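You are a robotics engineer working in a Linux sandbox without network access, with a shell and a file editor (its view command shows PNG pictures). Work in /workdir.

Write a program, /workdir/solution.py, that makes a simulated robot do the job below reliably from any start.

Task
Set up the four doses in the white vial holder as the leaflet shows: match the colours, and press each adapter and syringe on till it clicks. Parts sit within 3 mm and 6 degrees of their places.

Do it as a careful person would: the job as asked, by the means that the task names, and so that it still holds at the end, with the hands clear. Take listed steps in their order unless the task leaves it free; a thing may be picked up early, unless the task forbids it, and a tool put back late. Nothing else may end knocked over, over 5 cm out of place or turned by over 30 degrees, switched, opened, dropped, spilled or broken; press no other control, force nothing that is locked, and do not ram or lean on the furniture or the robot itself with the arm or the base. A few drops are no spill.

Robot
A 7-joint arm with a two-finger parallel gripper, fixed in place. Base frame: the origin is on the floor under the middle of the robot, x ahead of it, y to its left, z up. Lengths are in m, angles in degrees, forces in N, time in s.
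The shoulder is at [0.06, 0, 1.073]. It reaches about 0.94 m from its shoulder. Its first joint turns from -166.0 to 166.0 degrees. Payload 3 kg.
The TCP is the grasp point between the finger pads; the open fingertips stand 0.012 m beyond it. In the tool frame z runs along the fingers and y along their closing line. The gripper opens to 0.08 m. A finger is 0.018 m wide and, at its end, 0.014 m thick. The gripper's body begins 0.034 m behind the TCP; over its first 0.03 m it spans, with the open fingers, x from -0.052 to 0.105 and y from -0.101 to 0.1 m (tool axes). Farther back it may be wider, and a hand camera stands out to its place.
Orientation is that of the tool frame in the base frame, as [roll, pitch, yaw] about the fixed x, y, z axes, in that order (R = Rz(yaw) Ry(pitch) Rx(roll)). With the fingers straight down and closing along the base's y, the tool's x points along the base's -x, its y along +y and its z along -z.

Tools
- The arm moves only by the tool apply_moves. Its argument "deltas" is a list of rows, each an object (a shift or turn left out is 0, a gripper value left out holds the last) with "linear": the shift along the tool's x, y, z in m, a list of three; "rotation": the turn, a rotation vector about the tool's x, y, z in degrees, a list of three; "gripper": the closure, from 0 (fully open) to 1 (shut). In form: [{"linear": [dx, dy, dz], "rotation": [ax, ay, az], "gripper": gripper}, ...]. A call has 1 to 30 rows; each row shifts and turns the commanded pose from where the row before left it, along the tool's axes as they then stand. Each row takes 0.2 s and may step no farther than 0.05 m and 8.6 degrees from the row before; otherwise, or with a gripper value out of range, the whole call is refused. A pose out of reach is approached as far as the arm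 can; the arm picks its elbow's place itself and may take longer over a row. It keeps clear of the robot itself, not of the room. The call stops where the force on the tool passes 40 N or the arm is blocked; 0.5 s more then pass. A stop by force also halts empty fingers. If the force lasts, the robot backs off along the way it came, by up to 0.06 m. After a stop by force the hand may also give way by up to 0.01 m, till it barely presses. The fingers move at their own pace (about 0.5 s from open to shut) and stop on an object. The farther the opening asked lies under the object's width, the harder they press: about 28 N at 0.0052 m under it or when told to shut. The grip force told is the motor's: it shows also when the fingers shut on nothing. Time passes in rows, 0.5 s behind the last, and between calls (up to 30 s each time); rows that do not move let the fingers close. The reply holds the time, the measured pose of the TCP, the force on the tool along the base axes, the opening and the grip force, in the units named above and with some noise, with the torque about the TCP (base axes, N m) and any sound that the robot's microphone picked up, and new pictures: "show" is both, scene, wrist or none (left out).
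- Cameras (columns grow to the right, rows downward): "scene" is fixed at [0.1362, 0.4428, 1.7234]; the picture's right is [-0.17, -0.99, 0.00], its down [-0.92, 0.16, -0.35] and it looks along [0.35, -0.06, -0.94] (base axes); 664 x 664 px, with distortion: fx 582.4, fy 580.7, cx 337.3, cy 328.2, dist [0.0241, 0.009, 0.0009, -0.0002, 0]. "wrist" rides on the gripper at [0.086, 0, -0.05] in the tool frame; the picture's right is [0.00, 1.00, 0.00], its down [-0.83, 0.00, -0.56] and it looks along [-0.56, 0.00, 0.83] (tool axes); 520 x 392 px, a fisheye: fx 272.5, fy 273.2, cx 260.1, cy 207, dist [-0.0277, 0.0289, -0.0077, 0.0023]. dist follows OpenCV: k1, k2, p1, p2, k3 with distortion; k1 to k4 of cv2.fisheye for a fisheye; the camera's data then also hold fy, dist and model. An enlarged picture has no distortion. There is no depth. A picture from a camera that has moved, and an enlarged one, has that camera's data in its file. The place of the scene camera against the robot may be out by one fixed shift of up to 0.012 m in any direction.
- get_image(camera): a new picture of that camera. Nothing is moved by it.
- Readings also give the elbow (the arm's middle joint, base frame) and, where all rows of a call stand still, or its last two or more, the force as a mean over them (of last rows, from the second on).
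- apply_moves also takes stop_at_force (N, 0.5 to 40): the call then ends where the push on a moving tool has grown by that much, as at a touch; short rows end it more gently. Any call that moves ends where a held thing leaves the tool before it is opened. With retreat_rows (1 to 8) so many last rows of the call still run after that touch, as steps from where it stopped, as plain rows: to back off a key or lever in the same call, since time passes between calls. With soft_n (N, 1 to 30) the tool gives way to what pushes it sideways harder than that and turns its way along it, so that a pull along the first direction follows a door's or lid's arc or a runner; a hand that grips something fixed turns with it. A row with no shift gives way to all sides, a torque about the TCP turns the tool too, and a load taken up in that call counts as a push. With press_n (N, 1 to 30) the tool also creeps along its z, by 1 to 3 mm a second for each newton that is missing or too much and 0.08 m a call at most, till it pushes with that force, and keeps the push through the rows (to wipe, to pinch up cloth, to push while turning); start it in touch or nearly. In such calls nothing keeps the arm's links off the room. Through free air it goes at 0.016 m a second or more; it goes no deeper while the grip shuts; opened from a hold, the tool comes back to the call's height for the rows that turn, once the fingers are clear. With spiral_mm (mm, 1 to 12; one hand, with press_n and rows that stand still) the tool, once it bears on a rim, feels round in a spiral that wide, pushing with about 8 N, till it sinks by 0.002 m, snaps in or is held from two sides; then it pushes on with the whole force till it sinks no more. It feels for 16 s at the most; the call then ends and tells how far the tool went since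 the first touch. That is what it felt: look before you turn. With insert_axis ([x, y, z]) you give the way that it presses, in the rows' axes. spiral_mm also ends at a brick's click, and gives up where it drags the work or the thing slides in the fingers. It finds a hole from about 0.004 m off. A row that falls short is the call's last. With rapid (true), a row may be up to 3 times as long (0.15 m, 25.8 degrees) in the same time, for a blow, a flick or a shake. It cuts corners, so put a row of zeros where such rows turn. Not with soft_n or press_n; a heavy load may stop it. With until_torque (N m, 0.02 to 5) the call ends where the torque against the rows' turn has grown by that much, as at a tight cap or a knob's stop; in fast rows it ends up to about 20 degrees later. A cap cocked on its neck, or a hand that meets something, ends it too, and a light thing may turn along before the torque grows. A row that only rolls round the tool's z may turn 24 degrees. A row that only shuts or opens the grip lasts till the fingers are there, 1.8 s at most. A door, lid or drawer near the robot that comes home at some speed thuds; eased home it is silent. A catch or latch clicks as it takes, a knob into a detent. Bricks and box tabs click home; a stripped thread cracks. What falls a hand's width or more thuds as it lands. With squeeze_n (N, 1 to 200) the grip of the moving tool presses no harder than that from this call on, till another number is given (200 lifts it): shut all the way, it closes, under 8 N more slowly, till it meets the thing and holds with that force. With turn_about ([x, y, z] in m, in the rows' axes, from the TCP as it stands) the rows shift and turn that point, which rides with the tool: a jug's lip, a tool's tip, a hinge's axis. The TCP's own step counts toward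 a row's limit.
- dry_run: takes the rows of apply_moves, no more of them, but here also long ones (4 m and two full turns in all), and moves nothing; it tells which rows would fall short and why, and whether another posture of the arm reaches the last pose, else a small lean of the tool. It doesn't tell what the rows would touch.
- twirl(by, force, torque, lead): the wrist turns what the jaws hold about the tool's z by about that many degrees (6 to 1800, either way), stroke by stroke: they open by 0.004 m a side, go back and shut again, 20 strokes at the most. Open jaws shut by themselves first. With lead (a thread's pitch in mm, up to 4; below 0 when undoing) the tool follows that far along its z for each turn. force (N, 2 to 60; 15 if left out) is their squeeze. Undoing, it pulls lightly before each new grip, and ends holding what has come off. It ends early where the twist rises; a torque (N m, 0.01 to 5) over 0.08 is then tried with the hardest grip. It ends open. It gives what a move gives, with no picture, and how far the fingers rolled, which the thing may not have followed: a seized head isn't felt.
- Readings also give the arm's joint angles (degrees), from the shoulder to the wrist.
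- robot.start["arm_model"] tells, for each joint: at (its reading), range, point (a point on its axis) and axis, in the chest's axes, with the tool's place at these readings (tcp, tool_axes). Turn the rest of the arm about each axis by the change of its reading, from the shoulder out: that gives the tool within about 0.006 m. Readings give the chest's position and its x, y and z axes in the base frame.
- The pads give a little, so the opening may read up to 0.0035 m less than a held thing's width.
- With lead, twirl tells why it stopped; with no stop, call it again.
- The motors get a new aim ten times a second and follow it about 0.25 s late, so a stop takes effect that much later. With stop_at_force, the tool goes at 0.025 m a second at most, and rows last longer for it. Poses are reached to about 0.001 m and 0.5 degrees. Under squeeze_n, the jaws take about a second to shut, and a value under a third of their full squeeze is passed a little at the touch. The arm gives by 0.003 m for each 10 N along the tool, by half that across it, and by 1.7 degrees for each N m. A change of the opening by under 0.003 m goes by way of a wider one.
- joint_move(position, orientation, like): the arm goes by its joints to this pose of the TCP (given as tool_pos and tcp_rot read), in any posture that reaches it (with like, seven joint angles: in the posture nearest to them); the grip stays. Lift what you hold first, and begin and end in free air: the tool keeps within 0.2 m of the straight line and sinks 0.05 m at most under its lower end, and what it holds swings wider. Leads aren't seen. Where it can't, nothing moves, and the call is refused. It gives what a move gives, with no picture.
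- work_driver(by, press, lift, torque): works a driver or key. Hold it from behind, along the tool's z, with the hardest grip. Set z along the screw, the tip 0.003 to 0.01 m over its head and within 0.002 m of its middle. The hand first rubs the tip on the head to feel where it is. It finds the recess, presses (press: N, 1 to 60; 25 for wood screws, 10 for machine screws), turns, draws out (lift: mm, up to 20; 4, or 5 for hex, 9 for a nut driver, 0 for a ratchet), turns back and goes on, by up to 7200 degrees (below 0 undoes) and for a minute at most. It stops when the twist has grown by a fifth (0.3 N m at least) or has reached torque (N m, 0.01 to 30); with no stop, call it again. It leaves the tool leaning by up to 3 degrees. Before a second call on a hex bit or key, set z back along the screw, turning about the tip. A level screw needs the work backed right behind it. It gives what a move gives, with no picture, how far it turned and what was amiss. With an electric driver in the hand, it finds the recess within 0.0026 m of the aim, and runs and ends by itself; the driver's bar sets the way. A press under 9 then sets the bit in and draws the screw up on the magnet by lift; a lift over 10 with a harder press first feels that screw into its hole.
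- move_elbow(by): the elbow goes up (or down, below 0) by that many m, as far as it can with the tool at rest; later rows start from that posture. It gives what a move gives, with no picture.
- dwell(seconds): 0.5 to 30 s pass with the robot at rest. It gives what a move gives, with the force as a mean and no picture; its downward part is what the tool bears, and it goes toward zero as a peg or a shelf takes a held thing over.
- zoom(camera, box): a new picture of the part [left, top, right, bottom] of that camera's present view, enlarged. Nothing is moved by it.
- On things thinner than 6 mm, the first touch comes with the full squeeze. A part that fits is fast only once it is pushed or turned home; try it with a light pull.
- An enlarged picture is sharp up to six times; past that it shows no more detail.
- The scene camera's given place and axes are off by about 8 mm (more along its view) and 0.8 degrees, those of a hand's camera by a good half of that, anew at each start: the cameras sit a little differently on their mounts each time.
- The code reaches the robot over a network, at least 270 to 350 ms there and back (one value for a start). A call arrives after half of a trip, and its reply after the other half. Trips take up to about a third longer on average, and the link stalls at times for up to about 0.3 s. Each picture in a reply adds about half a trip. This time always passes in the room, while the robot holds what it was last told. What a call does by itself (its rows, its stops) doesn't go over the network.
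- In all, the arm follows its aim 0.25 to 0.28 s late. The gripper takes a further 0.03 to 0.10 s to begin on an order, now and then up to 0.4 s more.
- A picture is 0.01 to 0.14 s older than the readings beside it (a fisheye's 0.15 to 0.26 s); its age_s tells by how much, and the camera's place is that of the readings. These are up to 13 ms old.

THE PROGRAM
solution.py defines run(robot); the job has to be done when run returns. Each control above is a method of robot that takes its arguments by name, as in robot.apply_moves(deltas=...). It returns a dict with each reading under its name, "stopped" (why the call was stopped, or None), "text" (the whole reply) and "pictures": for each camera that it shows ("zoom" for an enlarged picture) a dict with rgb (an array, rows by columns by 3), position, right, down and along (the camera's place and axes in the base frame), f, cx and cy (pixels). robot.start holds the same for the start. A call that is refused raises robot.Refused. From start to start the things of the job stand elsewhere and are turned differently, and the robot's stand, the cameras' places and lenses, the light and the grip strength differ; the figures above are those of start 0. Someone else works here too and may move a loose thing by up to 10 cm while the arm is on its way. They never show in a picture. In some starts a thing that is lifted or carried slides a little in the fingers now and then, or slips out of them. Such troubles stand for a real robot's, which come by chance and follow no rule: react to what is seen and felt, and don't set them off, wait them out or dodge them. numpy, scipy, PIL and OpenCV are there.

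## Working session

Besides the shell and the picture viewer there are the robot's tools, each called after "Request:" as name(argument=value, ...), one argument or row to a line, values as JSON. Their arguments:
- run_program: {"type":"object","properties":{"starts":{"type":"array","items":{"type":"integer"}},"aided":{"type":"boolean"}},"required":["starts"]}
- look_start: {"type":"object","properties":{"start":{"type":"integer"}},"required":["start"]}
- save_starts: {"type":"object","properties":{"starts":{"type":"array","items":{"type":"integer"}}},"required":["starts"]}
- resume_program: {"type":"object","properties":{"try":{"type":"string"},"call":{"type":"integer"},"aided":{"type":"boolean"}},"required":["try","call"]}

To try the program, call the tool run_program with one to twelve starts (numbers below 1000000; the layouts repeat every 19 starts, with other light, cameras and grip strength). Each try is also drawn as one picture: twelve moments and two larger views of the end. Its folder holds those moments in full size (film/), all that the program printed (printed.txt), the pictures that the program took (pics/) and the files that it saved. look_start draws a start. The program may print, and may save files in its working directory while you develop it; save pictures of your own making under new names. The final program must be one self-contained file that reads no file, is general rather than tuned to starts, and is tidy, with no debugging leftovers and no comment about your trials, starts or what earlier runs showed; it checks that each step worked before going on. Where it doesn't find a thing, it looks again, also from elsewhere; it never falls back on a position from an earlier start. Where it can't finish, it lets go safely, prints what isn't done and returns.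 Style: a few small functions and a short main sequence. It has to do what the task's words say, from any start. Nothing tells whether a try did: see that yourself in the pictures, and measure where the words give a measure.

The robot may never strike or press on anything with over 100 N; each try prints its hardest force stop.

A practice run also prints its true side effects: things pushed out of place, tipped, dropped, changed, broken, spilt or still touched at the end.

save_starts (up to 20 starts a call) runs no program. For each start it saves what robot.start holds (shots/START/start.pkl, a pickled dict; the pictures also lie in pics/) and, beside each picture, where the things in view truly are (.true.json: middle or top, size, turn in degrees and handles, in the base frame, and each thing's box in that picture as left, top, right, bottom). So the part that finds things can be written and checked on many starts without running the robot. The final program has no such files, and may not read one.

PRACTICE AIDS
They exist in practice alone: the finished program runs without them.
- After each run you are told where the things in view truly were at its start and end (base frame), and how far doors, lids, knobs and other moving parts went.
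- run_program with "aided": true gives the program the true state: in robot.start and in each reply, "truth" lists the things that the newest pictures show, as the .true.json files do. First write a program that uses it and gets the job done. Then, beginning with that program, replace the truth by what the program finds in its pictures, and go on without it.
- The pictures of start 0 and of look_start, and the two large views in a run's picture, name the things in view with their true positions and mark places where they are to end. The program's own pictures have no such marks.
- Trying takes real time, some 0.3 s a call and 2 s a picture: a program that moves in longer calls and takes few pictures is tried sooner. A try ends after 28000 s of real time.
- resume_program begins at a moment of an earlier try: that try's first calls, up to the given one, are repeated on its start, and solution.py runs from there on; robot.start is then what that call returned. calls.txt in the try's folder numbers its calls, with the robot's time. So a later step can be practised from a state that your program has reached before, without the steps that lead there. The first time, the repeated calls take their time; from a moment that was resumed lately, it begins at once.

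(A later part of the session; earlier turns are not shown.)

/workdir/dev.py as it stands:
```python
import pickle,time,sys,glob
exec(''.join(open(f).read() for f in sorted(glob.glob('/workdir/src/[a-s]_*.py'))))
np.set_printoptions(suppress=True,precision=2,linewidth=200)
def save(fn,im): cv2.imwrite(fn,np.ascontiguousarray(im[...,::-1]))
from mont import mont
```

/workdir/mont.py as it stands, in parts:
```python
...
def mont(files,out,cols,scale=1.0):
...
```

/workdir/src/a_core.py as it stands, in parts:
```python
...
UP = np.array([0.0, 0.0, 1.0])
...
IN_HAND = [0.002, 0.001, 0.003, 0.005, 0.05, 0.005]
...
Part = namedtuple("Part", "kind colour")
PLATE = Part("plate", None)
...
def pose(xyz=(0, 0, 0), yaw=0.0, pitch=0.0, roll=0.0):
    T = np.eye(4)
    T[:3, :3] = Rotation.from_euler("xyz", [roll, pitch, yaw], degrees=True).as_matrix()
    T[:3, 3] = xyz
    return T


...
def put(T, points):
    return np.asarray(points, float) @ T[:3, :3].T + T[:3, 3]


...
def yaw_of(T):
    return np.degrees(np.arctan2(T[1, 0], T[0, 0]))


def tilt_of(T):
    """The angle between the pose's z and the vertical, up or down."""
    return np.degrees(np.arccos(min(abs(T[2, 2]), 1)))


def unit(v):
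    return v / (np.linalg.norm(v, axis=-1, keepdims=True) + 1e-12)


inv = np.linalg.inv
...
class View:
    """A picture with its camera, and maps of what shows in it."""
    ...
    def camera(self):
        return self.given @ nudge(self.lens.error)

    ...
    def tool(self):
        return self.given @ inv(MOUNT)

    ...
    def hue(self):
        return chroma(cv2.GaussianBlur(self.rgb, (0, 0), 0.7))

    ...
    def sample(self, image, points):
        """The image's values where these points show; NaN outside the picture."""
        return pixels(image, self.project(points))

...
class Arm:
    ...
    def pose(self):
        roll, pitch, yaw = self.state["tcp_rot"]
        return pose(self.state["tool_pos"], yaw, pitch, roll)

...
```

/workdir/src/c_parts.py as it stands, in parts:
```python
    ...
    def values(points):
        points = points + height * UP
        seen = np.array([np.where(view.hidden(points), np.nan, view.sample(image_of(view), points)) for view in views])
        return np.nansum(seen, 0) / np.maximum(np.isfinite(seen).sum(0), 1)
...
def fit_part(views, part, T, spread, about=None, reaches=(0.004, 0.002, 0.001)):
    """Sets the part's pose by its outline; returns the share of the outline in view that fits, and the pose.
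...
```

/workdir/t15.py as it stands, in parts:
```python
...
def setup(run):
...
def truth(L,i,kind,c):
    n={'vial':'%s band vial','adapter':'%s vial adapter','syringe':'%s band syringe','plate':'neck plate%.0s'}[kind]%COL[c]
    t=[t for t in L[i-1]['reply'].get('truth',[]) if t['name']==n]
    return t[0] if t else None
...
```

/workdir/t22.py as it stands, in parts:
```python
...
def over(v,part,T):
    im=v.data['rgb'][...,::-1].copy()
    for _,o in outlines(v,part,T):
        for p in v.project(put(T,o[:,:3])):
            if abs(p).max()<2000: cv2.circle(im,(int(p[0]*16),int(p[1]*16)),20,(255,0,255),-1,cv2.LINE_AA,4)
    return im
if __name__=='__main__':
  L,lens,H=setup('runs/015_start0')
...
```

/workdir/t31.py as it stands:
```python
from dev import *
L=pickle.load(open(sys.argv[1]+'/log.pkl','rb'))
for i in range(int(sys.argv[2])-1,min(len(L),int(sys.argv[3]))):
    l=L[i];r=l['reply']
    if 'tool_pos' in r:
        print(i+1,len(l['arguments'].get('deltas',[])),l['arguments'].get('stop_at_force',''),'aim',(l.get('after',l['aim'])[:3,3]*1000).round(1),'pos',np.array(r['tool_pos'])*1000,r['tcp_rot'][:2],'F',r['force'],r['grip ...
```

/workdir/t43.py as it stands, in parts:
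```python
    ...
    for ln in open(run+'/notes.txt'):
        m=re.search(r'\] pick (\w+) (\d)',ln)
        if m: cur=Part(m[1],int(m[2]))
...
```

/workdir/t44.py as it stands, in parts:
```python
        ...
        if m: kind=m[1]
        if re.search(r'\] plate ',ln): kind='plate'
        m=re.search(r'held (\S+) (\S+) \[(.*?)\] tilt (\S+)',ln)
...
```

```bash
cd /workdir; python3 rep.py runs/023_start* | sed 's/np.float64//g'
```

```text
023_start57 OK worst [(1.3), 1] calls 350 t 680.0
   [96] yellow band vial moved [10. 10. -9.] tilt 0 (last seen 95)
   [96] STOP stopped in row 8: the held thing left the tool; the commanded pose is now the measured one
   [96] TROUBLE vial 3 it slipped out
   [276]   held 0.0097 0.9400 [  0.4   0.8 -11.9] tilt -0.2 [0. 0. 8.]
   [296]   held 0.0100 0.9800 [ 0.5  0.5 -8.8] tilt -0.3 [0. 0. 8.]
   extra presses 1
023_start58 OK worst [(1.4), 1] calls 348 t 667.7
   [203] green vial adapter moved [-55.   9.   0.] tilt 0 (last seen 202)
   [204] TROUBLE adapter 2 it is no longer where it was seen
   extra presses 2
023_start59 OK worst [(1.4), 1] calls 323 t 622.0
   extra presses 1
023_start60 OK worst [(1.2), 1] calls 316 t 593.3
   extra presses 2
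023_start61 BAD ['neck plate 64mm 5deg', 'blue vial adapter 213mm 0deg', 'red vial adapter 136mm 0deg'] worst [(317.6), 5] calls 609 t 1108.2
   [111] neck plate moved [ 3. 55.  0.] tilt 0 (last seen 110)
   [119] neck plate moved [-1. -1. 10.] tilt 0 (last seen 118)
   [121] neck plate moved [-136.  -68.   76.] tilt 1 (last seen 120)
   [123] neck plate moved [ 0. -1. -5.] tilt 0 (last seen 122)
   [124] neck plate moved [ 0.  0. -4.] tilt 0 (last seen 123)
   [125] neck plate moved [-1.  1. -6.] tilt 0 (last seen 124)
   [118]   held 0.0510 0.7200 [ 5.8  0.4 -0.1] tilt -0.1 [4. 0. 0.]
   [127]   held 0.0510 0.5300 [-0.7  0.1  0.1] tilt 3.5 [ 4.  0. 13.]
   [208] TROUBLE adapter 0 it would not go in
   [286] TROUBLE adapter 0 it would not go in
   [364] TROUBLE adapter 0 it would not go in
   [442] TROUBLE adapter 0 it would not go in
   [505]   held 0.0140 0.8300 [ 2.9 -0.2  0.3] tilt -7.1 [0. 0. 0.]
   [520] TROUBLE adapter 0 it would not go in
   [598] TROUBLE adapter 0 it would not go in
   extra presses 37
023_start62 OK worst [(2.3), 1] calls 323 t 600.2
   extra presses 1
023_start63 OK worst [(1.6), 1] calls 337 t 637.4
   extra presses 3
023_start64 BAD ['red band vial 132mm 90deg', 'green band vial 274mm 0deg', 'yellow band vial 340mm 0deg'] worst [(340.4), 90] calls 133 t 399.4
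   [56] red band vial moved [  76. -118.  -24.] tilt 90 (last seen 55)
   [56] green vial adapter moved [ -9. -32.   0.] tilt 0 (last seen 55)
   [56] STOP stopped in row 13: the held thing left the tool; the commanded pose is now the measured one
   [56] HEARD thud
   [56] TROUBLE vial 1 it slipped out
   [71] TROUBLE vial 1 it was not found
   [86] TROUBLE vial 1 it was not found
   [101] TROUBLE vial 1 it was not found
   [116] TROUBLE vial 1 it was not found
   [131] TROUBLE vial 1 it was not found
023_start65 BAD ['yellow vial adapter 199mm 0deg', 'blue band syringe 354mm 0deg', 'red band syringe 265mm 1deg'] worst [(353.8), 2] calls 527 t 969.7
   [202]   held 0.0139 0.8000 [-2.1  1.2  9.2] tilt 13.3 [4. 0. 0.]
   [229] TROUBLE adapter 3 it would not go in
   [259]   held 0.0138 0.8300 [-2.1 -0.2  9.9] tilt 13.9 [4. 0. 0.]
   [288] TROUBLE adapter 3 it would not go in
   [318]   held 0.0141 0.8100 [-2.1 -0.2 10. ] tilt 13.9 [4. 0. 0.]
   [346] TROUBLE adapter 3 it would not go in
   [376]   held 0.0135 0.8100 [-2.  -0.  10.2] tilt 14.6 [4. 0. 0.]
   [403] TROUBLE adapter 3 it would not go in
   [433]   held 0.0138 0.7900 [-2.6  1.1  9. ] tilt 13.8 [0. 0. 4.]
   [460] TROUBLE adapter 3 it would not go in
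   [490]   held 0.0140 0.7800 [-2.2 -0.5  8.5] tilt 12.9 [0. 0. 0.]
   [519] TROUBLE adapter 3 it would not go in
   extra presses 37
023_start66 OK worst [(1.5), 1] calls 323 t 614.6
   [77]   held 0.0194 0.9400 [ 0.   0.4 -4.2] tilt 0.0 [0. 0. 0.]
   extra presses 1
```

```bash
cd /workdir; grep -n "pick adapter 3" -A26 runs/023_start65/notes.txt | head -34; python3 t31.py runs/023_start65 186 204; grep "pick adapter" runs/023_start65/notes.txt | head -4; cat > t45.py <<'E'
from t22 import *
run=sys.argv[1];kind=sys.argv[2];c=int(sys.argv[3]);L=pickle.load(open(run+'/log.pkl','rb'))
ims=[]
for i in map(int,sys.argv[4:]):
    print(i,truth(L,i,kind,c));P=L[i-1]['reply'].get('pictures')
    if P: ims.append(list(P.values())[0]['rgb'][...,::-1])
mont(ims,'tmp/m.png',3,1)
E
python3 t45.py runs/023_start65 adapter 3 193 197 202
```

```text
100:[193] pick adapter 3 -100 30 0 0.0552
101-[195]   hover 0.8854 [-0.7 -1.1  0.5] 0.8000
102-[202]   held 0.0139 0.8000 [-2.1  1.2  9.2] tilt 13.3 [4. 0. 0.]
103-[203]   weight [0.09, -0.16, 0.12]
104-[204]   held 0.0138 0.8900 [-0.2 -0.1  2.5] tilt 1.4 [0. 0. 0.]
105-[204]   carry -80 0.0058
106-[206]   held 0.0138 0.8900 [-0.   0.   0.1] tilt 0.1 [0. 0. 0.]
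107-[208]   held 0.0138 0.8800 [ 0. -0.  0.] tilt 0.0 [0. 0. 0.]
108-[208]   pressed [-0.3  0.5 23.1] 0.3000 []
109-[210]   held 0.0138 0.8700 [0.  0.  0.3] tilt 0.0 [0. 0. 0.]
110-[212]   held 0.0138 0.9100 [ 0.  -0.  -0.3] tilt -0.0 [0. 0. 0.]
111-[212]   pressed [ 0.1 -0.4 22.8] 0.5000 []
112-[214]   held 0.0138 0.9100 [-0.   0.  -0.1] tilt -0.0 [0. 0. 0.]
113-[216]   held 0.0138 0.9100 [-0. -0.  0.] tilt -0.0 [0. 0. 0.]
114-[216]   pressed [-0.1  0.4 22.9] 0.4000 []
115-[218]   held 0.0138 0.8900 [0.  0.  0.1] tilt -0.0 [0. 0. 0.]
116-[220]   held 0.0138 0.9100 [ 0.   0.  -0.1] tilt -0.0 [0. 0. 0.]
117-[220]   pressed [ 0.4  0.4 22.6] 0.4000 []
118-[222]   held 0.0138 0.9000 [ 0.  -0.   0.1] tilt -0.0 [0. 0. 0.]
119-[224]   held 0.0138 0.9100 [-0.   0.  -0.1] tilt 0.0 [0. 0. 0.]
120-[224]   pressed [ 0.5  0.8 22.7] 0.3000 []
121-[226]   held 0.0138 0.9100 [-0. -0. -0.] tilt 0.0 [0. 0. 0.]
122-[228]   held 0.0138 0.9100 [ 0. -0. -0.] tilt -0.0 [0. 0. 0.]
123-[228]   pressed [-0.3  0.2 22.5] 0.4000 []
124-[229] TROUBLE adapter 3 it would not go in
125-[229]   carry -20 0.0221
126-[231]   held 0.0138 0.9100 [ 0.  -0.  -0.2] tilt -0.1 [0. 0. 0.]
--
134:[250] pick adapter 3 -90 30 0 0.0625
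135-[252]   hover 0.8646 [-1.3 -1.8  0.3] 0.7000
136-[259]   held 0.0138 0.8300 [-2.1 -0.2  9.9] tilt 13.9 [4. 0. 0.]
137-[260]   weight [-0.36, 0.13, -0.13]
138-[261]   held 0.0138 0.8900 [-0.1 -0.   1.2] tilt 0.9 [0. 0. 0.]
139-[261]   carry -80 0.0061
187 2 5 aim [455.8  29.1 864.6] pos [456.6  28.5 865.3] [-180.0, -9.8] F [0.2, -0.2, -0.1] 0.0137 45.2  
188 2 5 aim [455.8  29.1 860. ] pos [455.5  29.8 859.2] [-180.0, -9.8] F [-0.7, 0.2, -0.6] 0.0137 45.3  
189 2 5 aim [455.8  29.1 854.7] pos [456.3  29.  855.3] [-180.0, -9.8] F [-0.2, 0.8, -0.1] 0.0137 45.4  
190 11 24 aim [455.9  29.1 842.7] pos [455.9  29.1 842.7] [-179.8, -10.1] F [-0.1, -0.2, 2.5] 0.0137 45.0 stopped in row 10: the force on the tool changed by as much  snap
192 1  aim [455.8  29.1 842.7] pos [455.3  29.  842.5] [-179.8, -10.1] F [-0.2, 0.0, 0.2] 0.0298 0.0  
193 3  aim [455.8  29.1 882.7] pos [456.6  28.6 882.9] [-179.8, -10.1] F [0.3, -0.1, 0.9] 0.0298 0.0  
194 10  aim [278.8  19.9 827.1] pos [279.8  20.  827.8] [-180.0, -30.5] F [-0.5, 0.2, -0.9] 0.0597 0.2  
196 3  aim [278.   19.3 812.6] pos [279.2  19.2 813.3] [-180.0, -30.5] F [-0.3, -0.3, -0.2] 0.0297 0.1  
197 3 5 aim [278.   19.3 805.1] pos [277.3  18.4 804.6] [179.9, -29.8] F [-0.7, -0.2, 0.5] 0.0297 0.1  
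198 3 5 aim [278.   19.3 796.6] pos [277.3  18.6 796.9] [179.9, -29.8] F [0.3, -0.3, -0.9] 0.0297 0.1  
199 3 5 aim [278.   19.3 788.6] pos [277.7  20.7 789.2] [-179.6, -30.1] F [-0.1, -0.2, -0.2] 0.0297 0.1  
200 5 4 aim [278.   19.3 777.6] pos [278.   18.5 777.4] [179.9, -29.9] F [0.3, -0.5, 0.3] 0.0297 0.1  
201 1  aim [278.   19.3 777.6] pos [278.8  17.9 777.8] [179.9, -29.8] F [0.0, 0.0, 0.8] 0.0139 44.5  
203 5  aim [278.   19.3 787.6] pos [278.1  18.1 787.5] [179.9, -29.8] F [0.5, 0.5, -0.9] 0.0138 45.3  
[133] pick adapter 0 -90 10 0 0.0206
[153] pick adapter 1 -110 20 0 0.0127
[173] pick adapter 2 -100 10 0 0.0164
[193] pick adapter 3 -100 30 0 0.0552
193 {'name': 'yellow vial adapter', 'centre': [0.278, 0.019, 0.757], 'size': [0.029, 0.029, 0.034], 'yaw': 24.0, 'tilt': 0, 'foot_top_z': [0.74, 0.774]}
197 {'name': 'yellow vial adapter', 'centre': [0.278, 0.019, 0.757], 'size': [0.029, 0.029, 0.034], 'yaw': 24.0, 'tilt': 0, 'foot_top_z': [0.74, 0.774]}
202 {'name': 'yellow vial adapter', 'centre': [0.278, 0.018, 0.757], 'size': [0.029, 0.029, 0.034], 'yaw': 24.0, 'tilt': 1, 'foot_top_z': [0.74, 0.775]}
```

View /workdir/tmp/m.png

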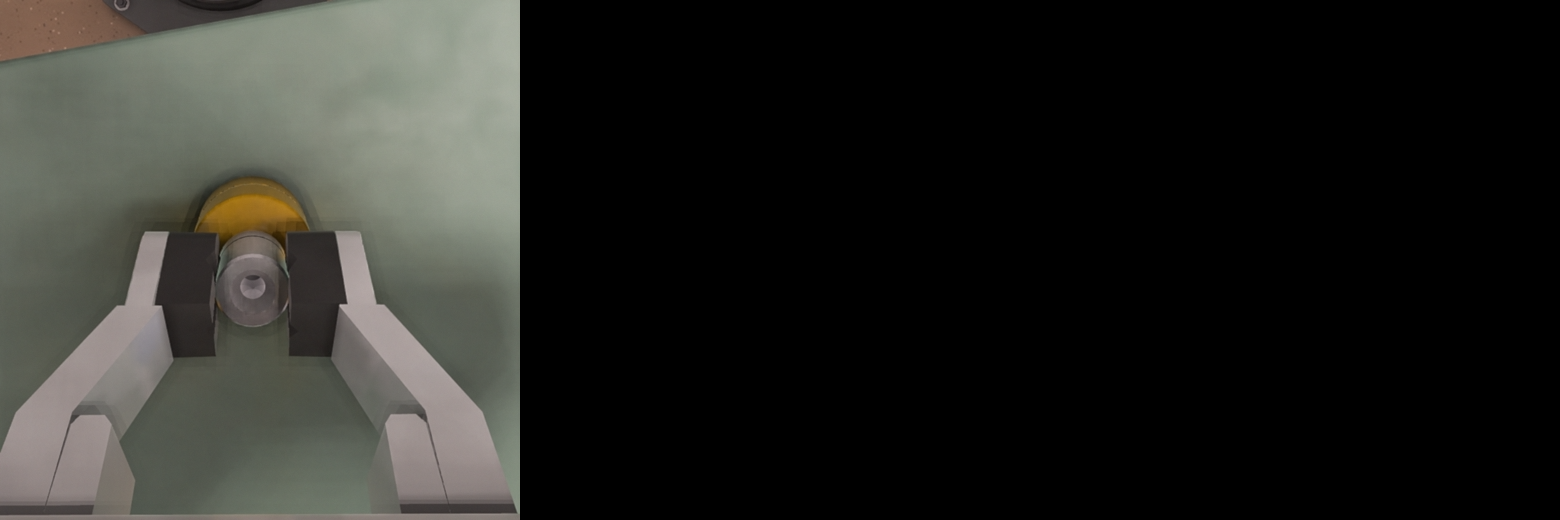

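```bash
cd /workdir; cat > t46.py <<'E'
from t22 import *
L,lens,H=setup('runs/023_start65');ims=[]
p=Part('adapter',3)
for i in (202,204,162):
    if i==162: p=Part('adapter',1)
    v=View(L[i-1]['reply']['pictures']['zoom'],lens,0.0139);t=truth(L,i,'adapter',p.colour)
    T=pose(np.array(t['centre'])-0.017*UP,yaw_of(v.tool))
    for sl in (np.eye(4),pose((0.004,0,0))):
        s,T2=fit_part([v],p,v.tool@sl@inv(v.tool)@T,IN_HAND,v.tool);print(i,round(s,2),(T2-T)[:3,3]*1000,round(tilt_of(T2),1))
        im=over(v,p,T2 if sl[0,3] else T);ims.append(cv2.resize(im[150:350,150:350],None,fx=2.5,fy=2.5,interpolation=cv2.INTER_CUBIC))
mont(ims,'tmp/m.png',3,1)
E
python3 t46.py
```

```text
202 0.65 [-0.18 -0.47  0.91] 0.8
202 0.66 [-0.27 -0.42  1.41] 1.0
204 0.62 [ 1.32 -0.41  2.43] 7.6
204 0.67 [-1.11 -0.1   0.16] 0.4
162 0.9 [-0.22  0.44  0.61] 0.6
162 0.88 [-0.31  0.49  0.94] 0.8
```

View /workdir/tmp/m.png

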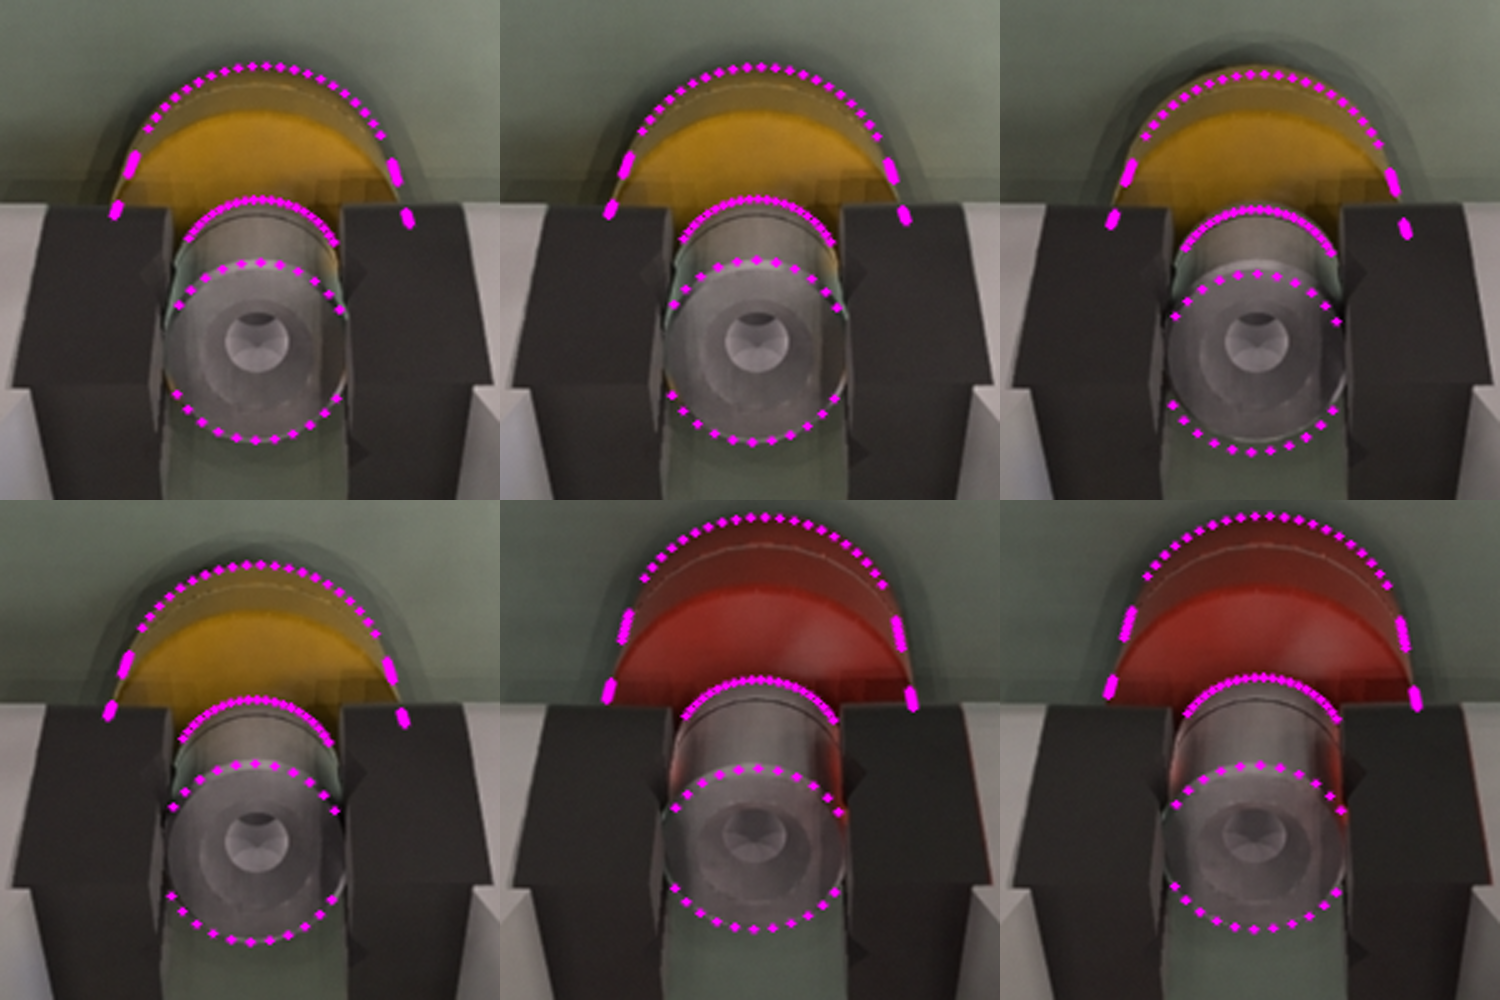

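```bash
cd /workdir; cat > t47.py <<'E'
from t22 import *
import re
def frames(run,kinds,tags=('held',)):
    L,lens,H=setup(run);cur=None;out=[]
    lines=open(run+'/notes.txt').read().splitlines()
    for k,ln in enumerate(lines):
        m=re.search(r'\] pick (\w+) (\d)',ln)
        if m: cur=Part(m[1],int(m[2]))
        if re.search(r'\] plate ',ln): cur=PLATE
        m=re.search(r'\[(\d+)\]   (held|hover) (\S+)',ln)
        if not m or cur.kind not in kinds or m[2] not in tags: continue
        i=int(m[1]);t=truth(L,i,cur.kind,cur.colour or 0)
        if t is None: continue
        v=View(L[i-1]['reply']['pictures']['zoom'],lens,float(m[3]) if m[2]=='held' else 0.06)
        T=pose(np.array(t['centre'])-HH[cur.kind]*UP,t['yaw'] if cur==PLATE else yaw_of(v.tool))
        out.append((i,cur,v,T,t,lines[k+1].split()[1] if k+1<len(lines) else ''))
    return out
HH={'vial':0.035,'adapter':0.017,'syringe':0.065,'plate':0.0065}
if __name__=='__main__':
  ims=[]
  for run in sys.argv[1:]:
    seen=set()
    for i,p,v,T,t,nxt in frames(run,['adapter']):
        if p in seen: continue
        seen.add(p);col=v.lens.colours[p.colour];st=v.hue@col/(col@col)
        ims.append(np.repeat((np.clip(st[140:340,160:360]*0.7+0.2,0,1)*255).astype(np.uint8)[...,None],3,2))
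        eye=put(inv(T),v.camera[:3,3]);d=unit(eye*[1,1,0])
        pts=[d*r for r in (0.019,0.016)]+[d*0.0143+h*UP for h in (0.002,0.005,0.009,0.013,0.016)]+[d*r+0.018*UP for r in (0.012,0.0105)]+[d*0.0073+h*UP for h in (0.024,0.03)]
        print(run[-7:],p.colour,round(tilt_of(v.tool)),v.sample(st.astype(np.float32),put(T,np.array(pts))))
  mont(ims,'tmp/m.png',4,2)
E
python3 t47.py runs/023_start65 runs/023_start57 runs/023_start62
```

```text
start65 0 10 [0.13 0.13 1.09 1.1  1.15 1.12 1.37 0.9  0.98 0.03 0.01]
start65 1 20 [-0.09 -0.11  0.98  0.95  0.94  1.05  1.3   0.96  1.01  0.04 -0.  ]
start65 2 10 [0.24 0.23 1.23 1.22 1.18 1.26 1.37 1.02 0.99 0.05 0.07]
start65 3 30 [-0.   -0.01  0.45  0.6   0.62  0.66  1.03  1.06  1.06  0.06  0.05]
start57 0 0 [0.18 0.17 1.27 1.2  1.2  1.22 1.3  1.04 1.07 0.1  0.05]
start57 1 1 [-0.07 -0.09  1.15  1.08  1.06  1.08  1.12  0.78  0.81 -0.02 -0.06]
start57 2 0 [0.31 0.31 1.54 1.43 1.21 1.41 1.43 0.99 1.04 0.09 0.07]
start57 3 0 [0.03 0.01 1.49 1.42 1.26 1.47 1.63 0.92 1.04 0.01 0.  ]
start62 0 0 [ 0.11  0.09  1.09  1.09  1.06  1.13  1.08  0.9   0.91  0.03 -0.03]
start62 1 0 [-0.11 -0.09  1.08  1.02  0.78  1.02  1.03  0.82  0.85 -0.02 -0.06]
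start62 2 0 [0.24 0.23 1.07 1.06 0.96 1.07 1.08 0.88 0.87 0.08 0.08]
start62 3 0 [ 0.02  0.02  1.12  1.04  0.99  1.11  1.19  0.97  1.04  0.01 -0.01]
```

View /workdir/tmp/m.png

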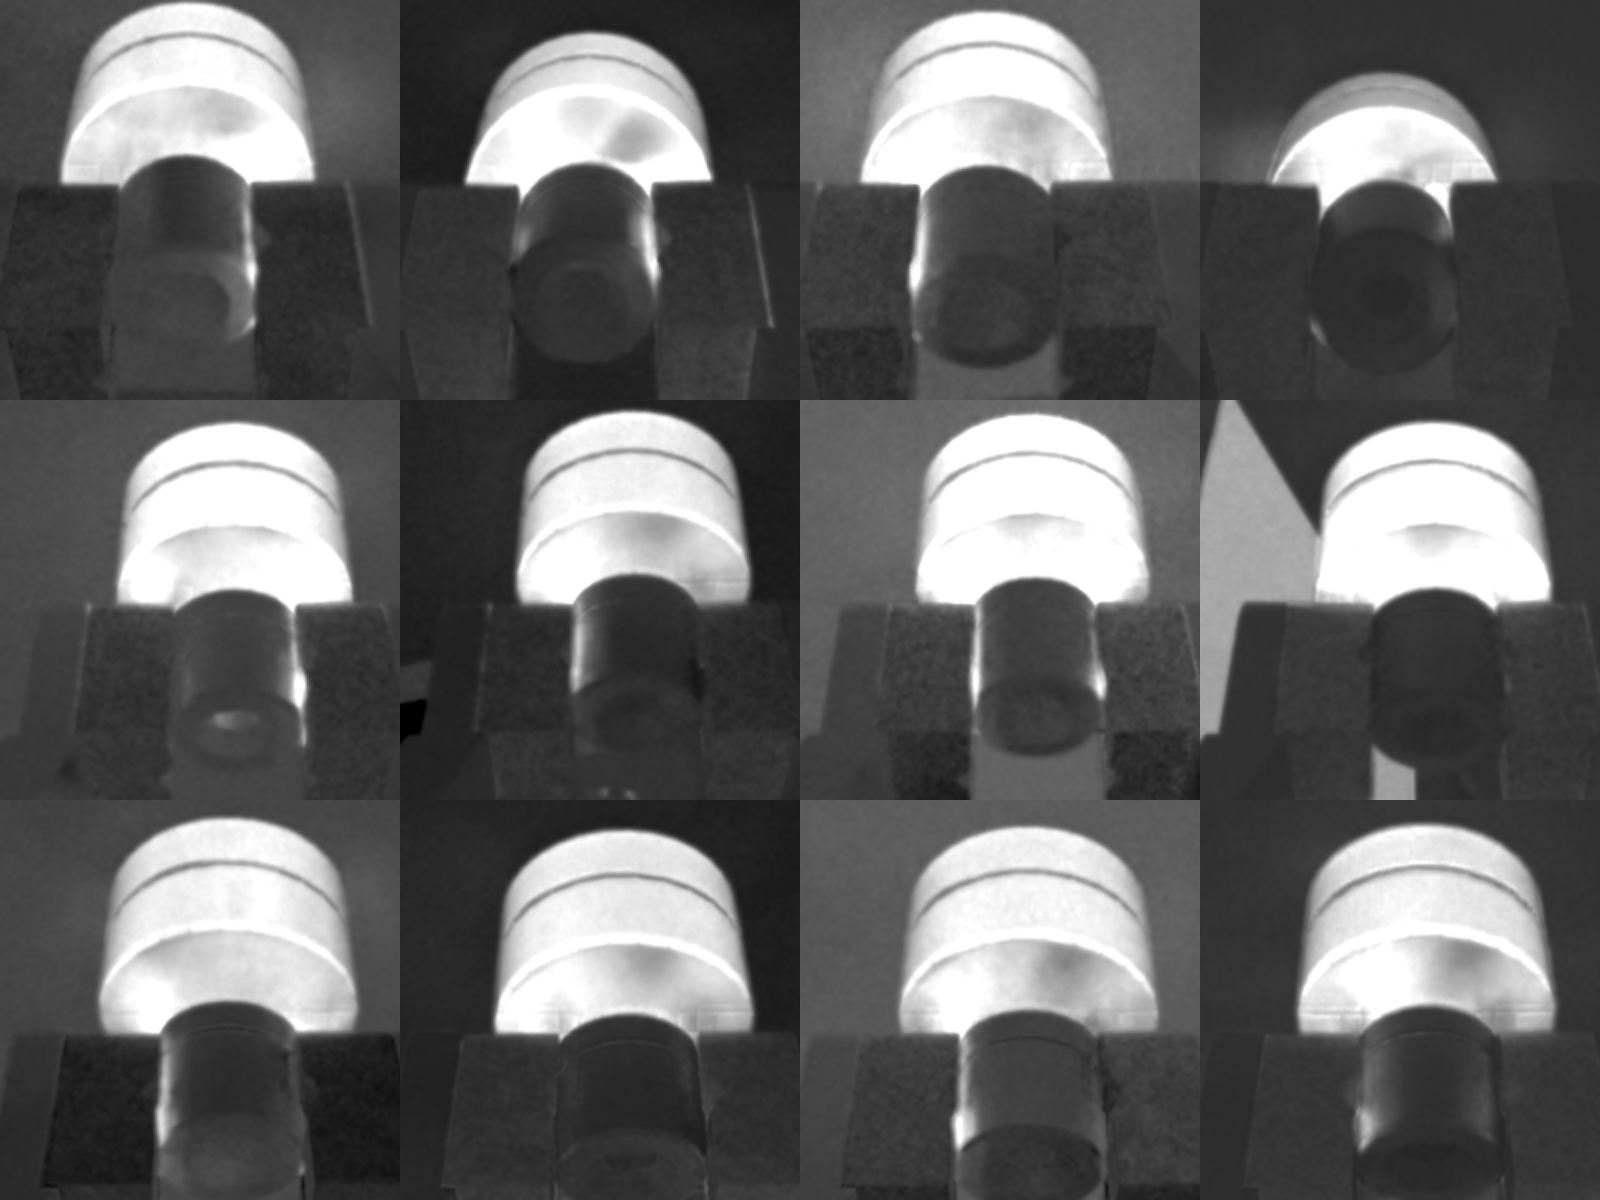

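```bash
cd /workdir; grep -n "plate\|across\|pressed\|held" runs/023_start61/notes.txt | sed -n 21,34p; cat > t48.py <<'E'
from t22 import *
L=pickle.load(open('runs/018_start11/log.pkl','rb'));ims=[]
for i,l in enumerate(L,1):
    t=truth(L,i,'plate',0)
    if t and t['tilt']>20 and l['reply'].get('pictures') and len(ims)<4: print(i,t);ims.append(list(l['reply']['pictures'].values())[0]['rgb'][:392,:,::-1])
L=pickle.load(open('runs/023_start61/log.pkl','rb'))
for i in (110,132): 
    print(L[i-1]['control'])
    if L[i-1]['reply'].get('pictures'): ims.append(list(L[i-1]['reply']['pictures'].values())[0]['rgb'][:392,:,::-1])
mont(ims,'tmp/m.png',3,1)
E
python3 t48.py; grep -n "stock plate\|TROUBLE" runs/018_start11/notes.txt | head -8
```

```text
54:[102]   pressed [ 0.6 -0.6  0.1] 0.4000 []
59:[110] plate 0.9728 [789.4 185.6 740. ] -95.9481 [ 0.  -0.3  0. ]
60:[110]   across 0.0032
61:[118]   held 0.0510 0.7200 [ 5.8  0.4 -0.1] tilt -0.1 [4. 0. 0.]
63:[120]   held 0.0510 0.6900 [-0.  -0.1  0.2] tilt 0.2 [0. 0. 0.]
65:[122]   held 0.0510 0.7900 [-0.1  0.  -0.3] tilt -0.7 [0. 0. 0.]
67:[127]   held 0.0510 0.5300 [-0.7  0.1  0.1] tilt 3.5 [ 4.  0. 13.]
68:[127]   pressed [-1.3 -0.2  2.1] 4.0000 []
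69:[129]   held 0.0510 0.8200 [ 0.2 -0.   0.3] tilt 0.3 [0. 0. 0.]
71:[134]   held 0.0510 0.5500 [-0.6 -0.  -0.2] tilt 3.3 [ 4.  0. 13.]
72:[134]   pressed [-1.3  0.2  2.1] 4.0000 []
73:[136]   held 0.0510 0.6400 [0.  0.1 0.2] tilt 0.2 [0. 0. 0.]
75:[141]   held 0.0510 0.6300 [-0.4  0.  -0.1] tilt 3.0 [0. 0. 4.]
76:[141]   pressed [0.8 0.1 2.9] 3.3000 []
135 {'name': 'neck plate', 'centre': [0.34, 0.423, 0.779], 'size': [0.282, 0.051, 0.013], 'yaw': -41.0, 'tilt': 166, 'foot_top_z': [0.74, 0.818]}
137 {'name': 'neck plate', 'centre': [0.34, 0.423, 0.779], 'size': [0.282, 0.051, 0.013], 'yaw': -41.0, 'tilt': 166, 'foot_top_z': [0.74, 0.818]}
139 {'name': 'neck plate', 'centre': [0.34, 0.423, 0.779], 'size': [0.282, 0.051, 0.013], 'yaw': -41.0, 'tilt': 166, 'foot_top_z': [0.74, 0.818]}
141 {'name': 'neck plate', 'centre': [0.34, 0.423, 0.779], 'size': [0.282, 0.051, 0.013], 'yaw': -41.0, 'tilt': 166, 'foot_top_z': [0.74, 0.818]}
zoom
apply_moves
6:[24]   stock plate None [0.86, 0.17, 0.15]
61:[132] TROUBLE plate None it slipped out
62:[147]   stock plate None [0.28, 0.19, 0.18]
71:[147] TROUBLE plate None it was not found
72:[162]   stock plate None [0.28, 0.19, 0.18]
81:[162] TROUBLE plate None it was not found
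82:[177]   stock plate None [0.28, 0.2, 0.18]
91:[177] TROUBLE plate None it was not found
```

View /workdir/tmp/m.png

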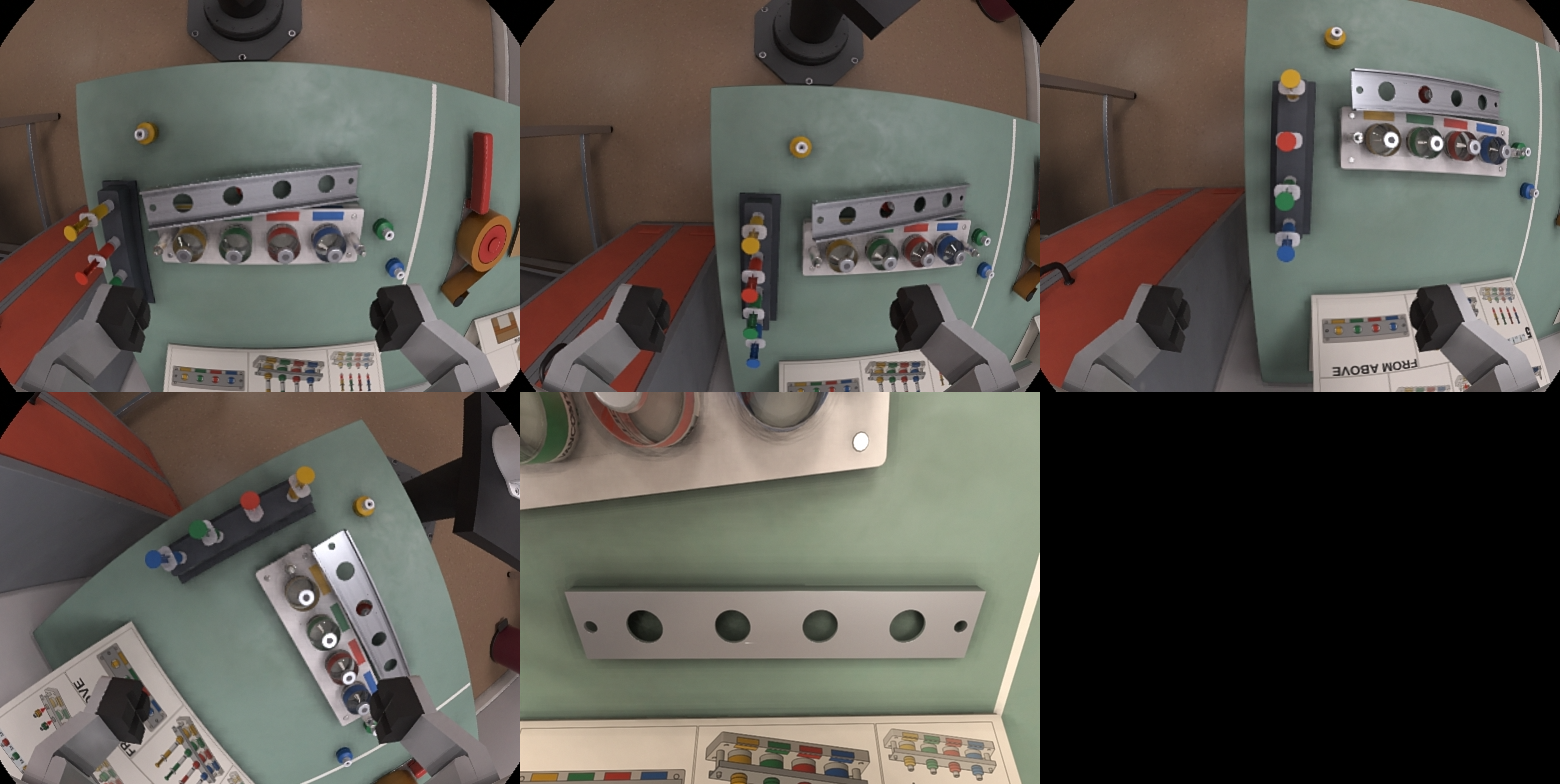

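```bash
cd /workdir; grep -n "pick syringe 0" -A22 runs/023_start57/notes.txt; python3 t45.py runs/023_start57 syringe 0 267 274 275 276 278 283
```

```text
144:[265] pick syringe 0 -6 0 0 0.0021
145-[267]   hover 0.7812 [ 2.6 -0.3 -0.2] 0.1000
146-[274]   held 0.0102 0.9700 [1.7 0.  0.5] tilt -0.8 [0. 0. 0.]
147-[275]   weight [-0.15, -0.17, 0.28]
148-[276]   held 0.0097 0.9400 [  0.4   0.8 -11.9] tilt -0.2 [0. 0. 8.]
149-[276]   carry 0 0.1002
150-[278]   held 0.0097 0.9300 [ 0.1 -0.  -0.1] tilt -0.1 [0. 0. 0.]
151-[281]   over [ 1.1 -0.7]
152-[283]   held 0.0097 0.9100 [ 0.7 -0.9  0. ] tilt -0.4 [0. 0. 0.]
153-[283]   pressed [1.  0.4 0.2] 0.5000 ['snap']
154-[285] pick syringe 1 -6 0 0 0.0063
155-[287]   hover 0.8333 [-0.9 -1.1  0. ] 1.5000
156-[294]   held 0.0101 0.9500 [ 1.1 -1.7  0.5] tilt -0.6 [0. 0. 0.]
157-[295]   weight [-0.1, -0.25, -0.07]
158-[296]   held 0.0100 0.9800 [ 0.5  0.5 -8.8] tilt -0.3 [0. 0. 8.]
159-[296]   carry 0 0.0349
160-[298]   held 0.0100 1.0000 [ 0.1  0.4 -0.1] tilt -0.1 [0. 0. 0.]
161-[301]   over [-0.1 -0.7]
162-[303]   held 0.0100 0.9700 [ 0.1 -0.1  0.1] tilt -0.0 [0. 0. 0.]
163-[303]   pressed [1.  0.6 0.2] 0.0000 ['snap']
164-[305] pick syringe 2 -6 0 0 0.0130
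165-[307]   hover 0.7708 [-0.9 -0.9  0. ] 1.7000
166-[314]   held 0.0103 0.9700 [ 0.9 -1.2  0.3] tilt -0.8 [0. 0. 0.]
267 {'name': 'blue band syringe', 'centre': [0.682, 0.402, 0.811], 'size': [0.028, 0.018, 0.13], 'yaw': -51.0, 'tilt': 0, 'foot_top_z': [0.746, 0.875]}
274 {'name': 'blue band syringe', 'centre': [0.683, 0.402, 0.811], 'size': [0.028, 0.018, 0.13], 'yaw': -51.0, 'tilt': 0, 'foot_top_z': [0.746, 0.876]}
275 {'name': 'blue band syringe', 'centre': [0.683, 0.401, 0.848], 'size': [0.028, 0.018, 0.13], 'yaw': -61.0, 'tilt': 0, 'foot_top_z': [0.783, 0.913]}
276 {'name': 'blue band syringe', 'centre': [0.683, 0.401, 0.848], 'size': [0.028, 0.018, 0.13], 'yaw': -61.0, 'tilt': 0, 'foot_top_z': [0.783, 0.913]}
278 {'name': 'blue band syringe', 'centre': [0.391, 0.539, 0.922], 'size': [0.028, 0.018, 0.13], 'yaw': -56.0, 'tilt': 0, 'foot_top_z': [0.858, 0.987]}
283 {'name': 'blue band syringe', 'centre': [0.392, 0.538, 0.897], 'size': [0.028, 0.018, 0.13], 'yaw': -57.0, 'tilt': 1, 'foot_top_z': [0.832, 0.962]}
```

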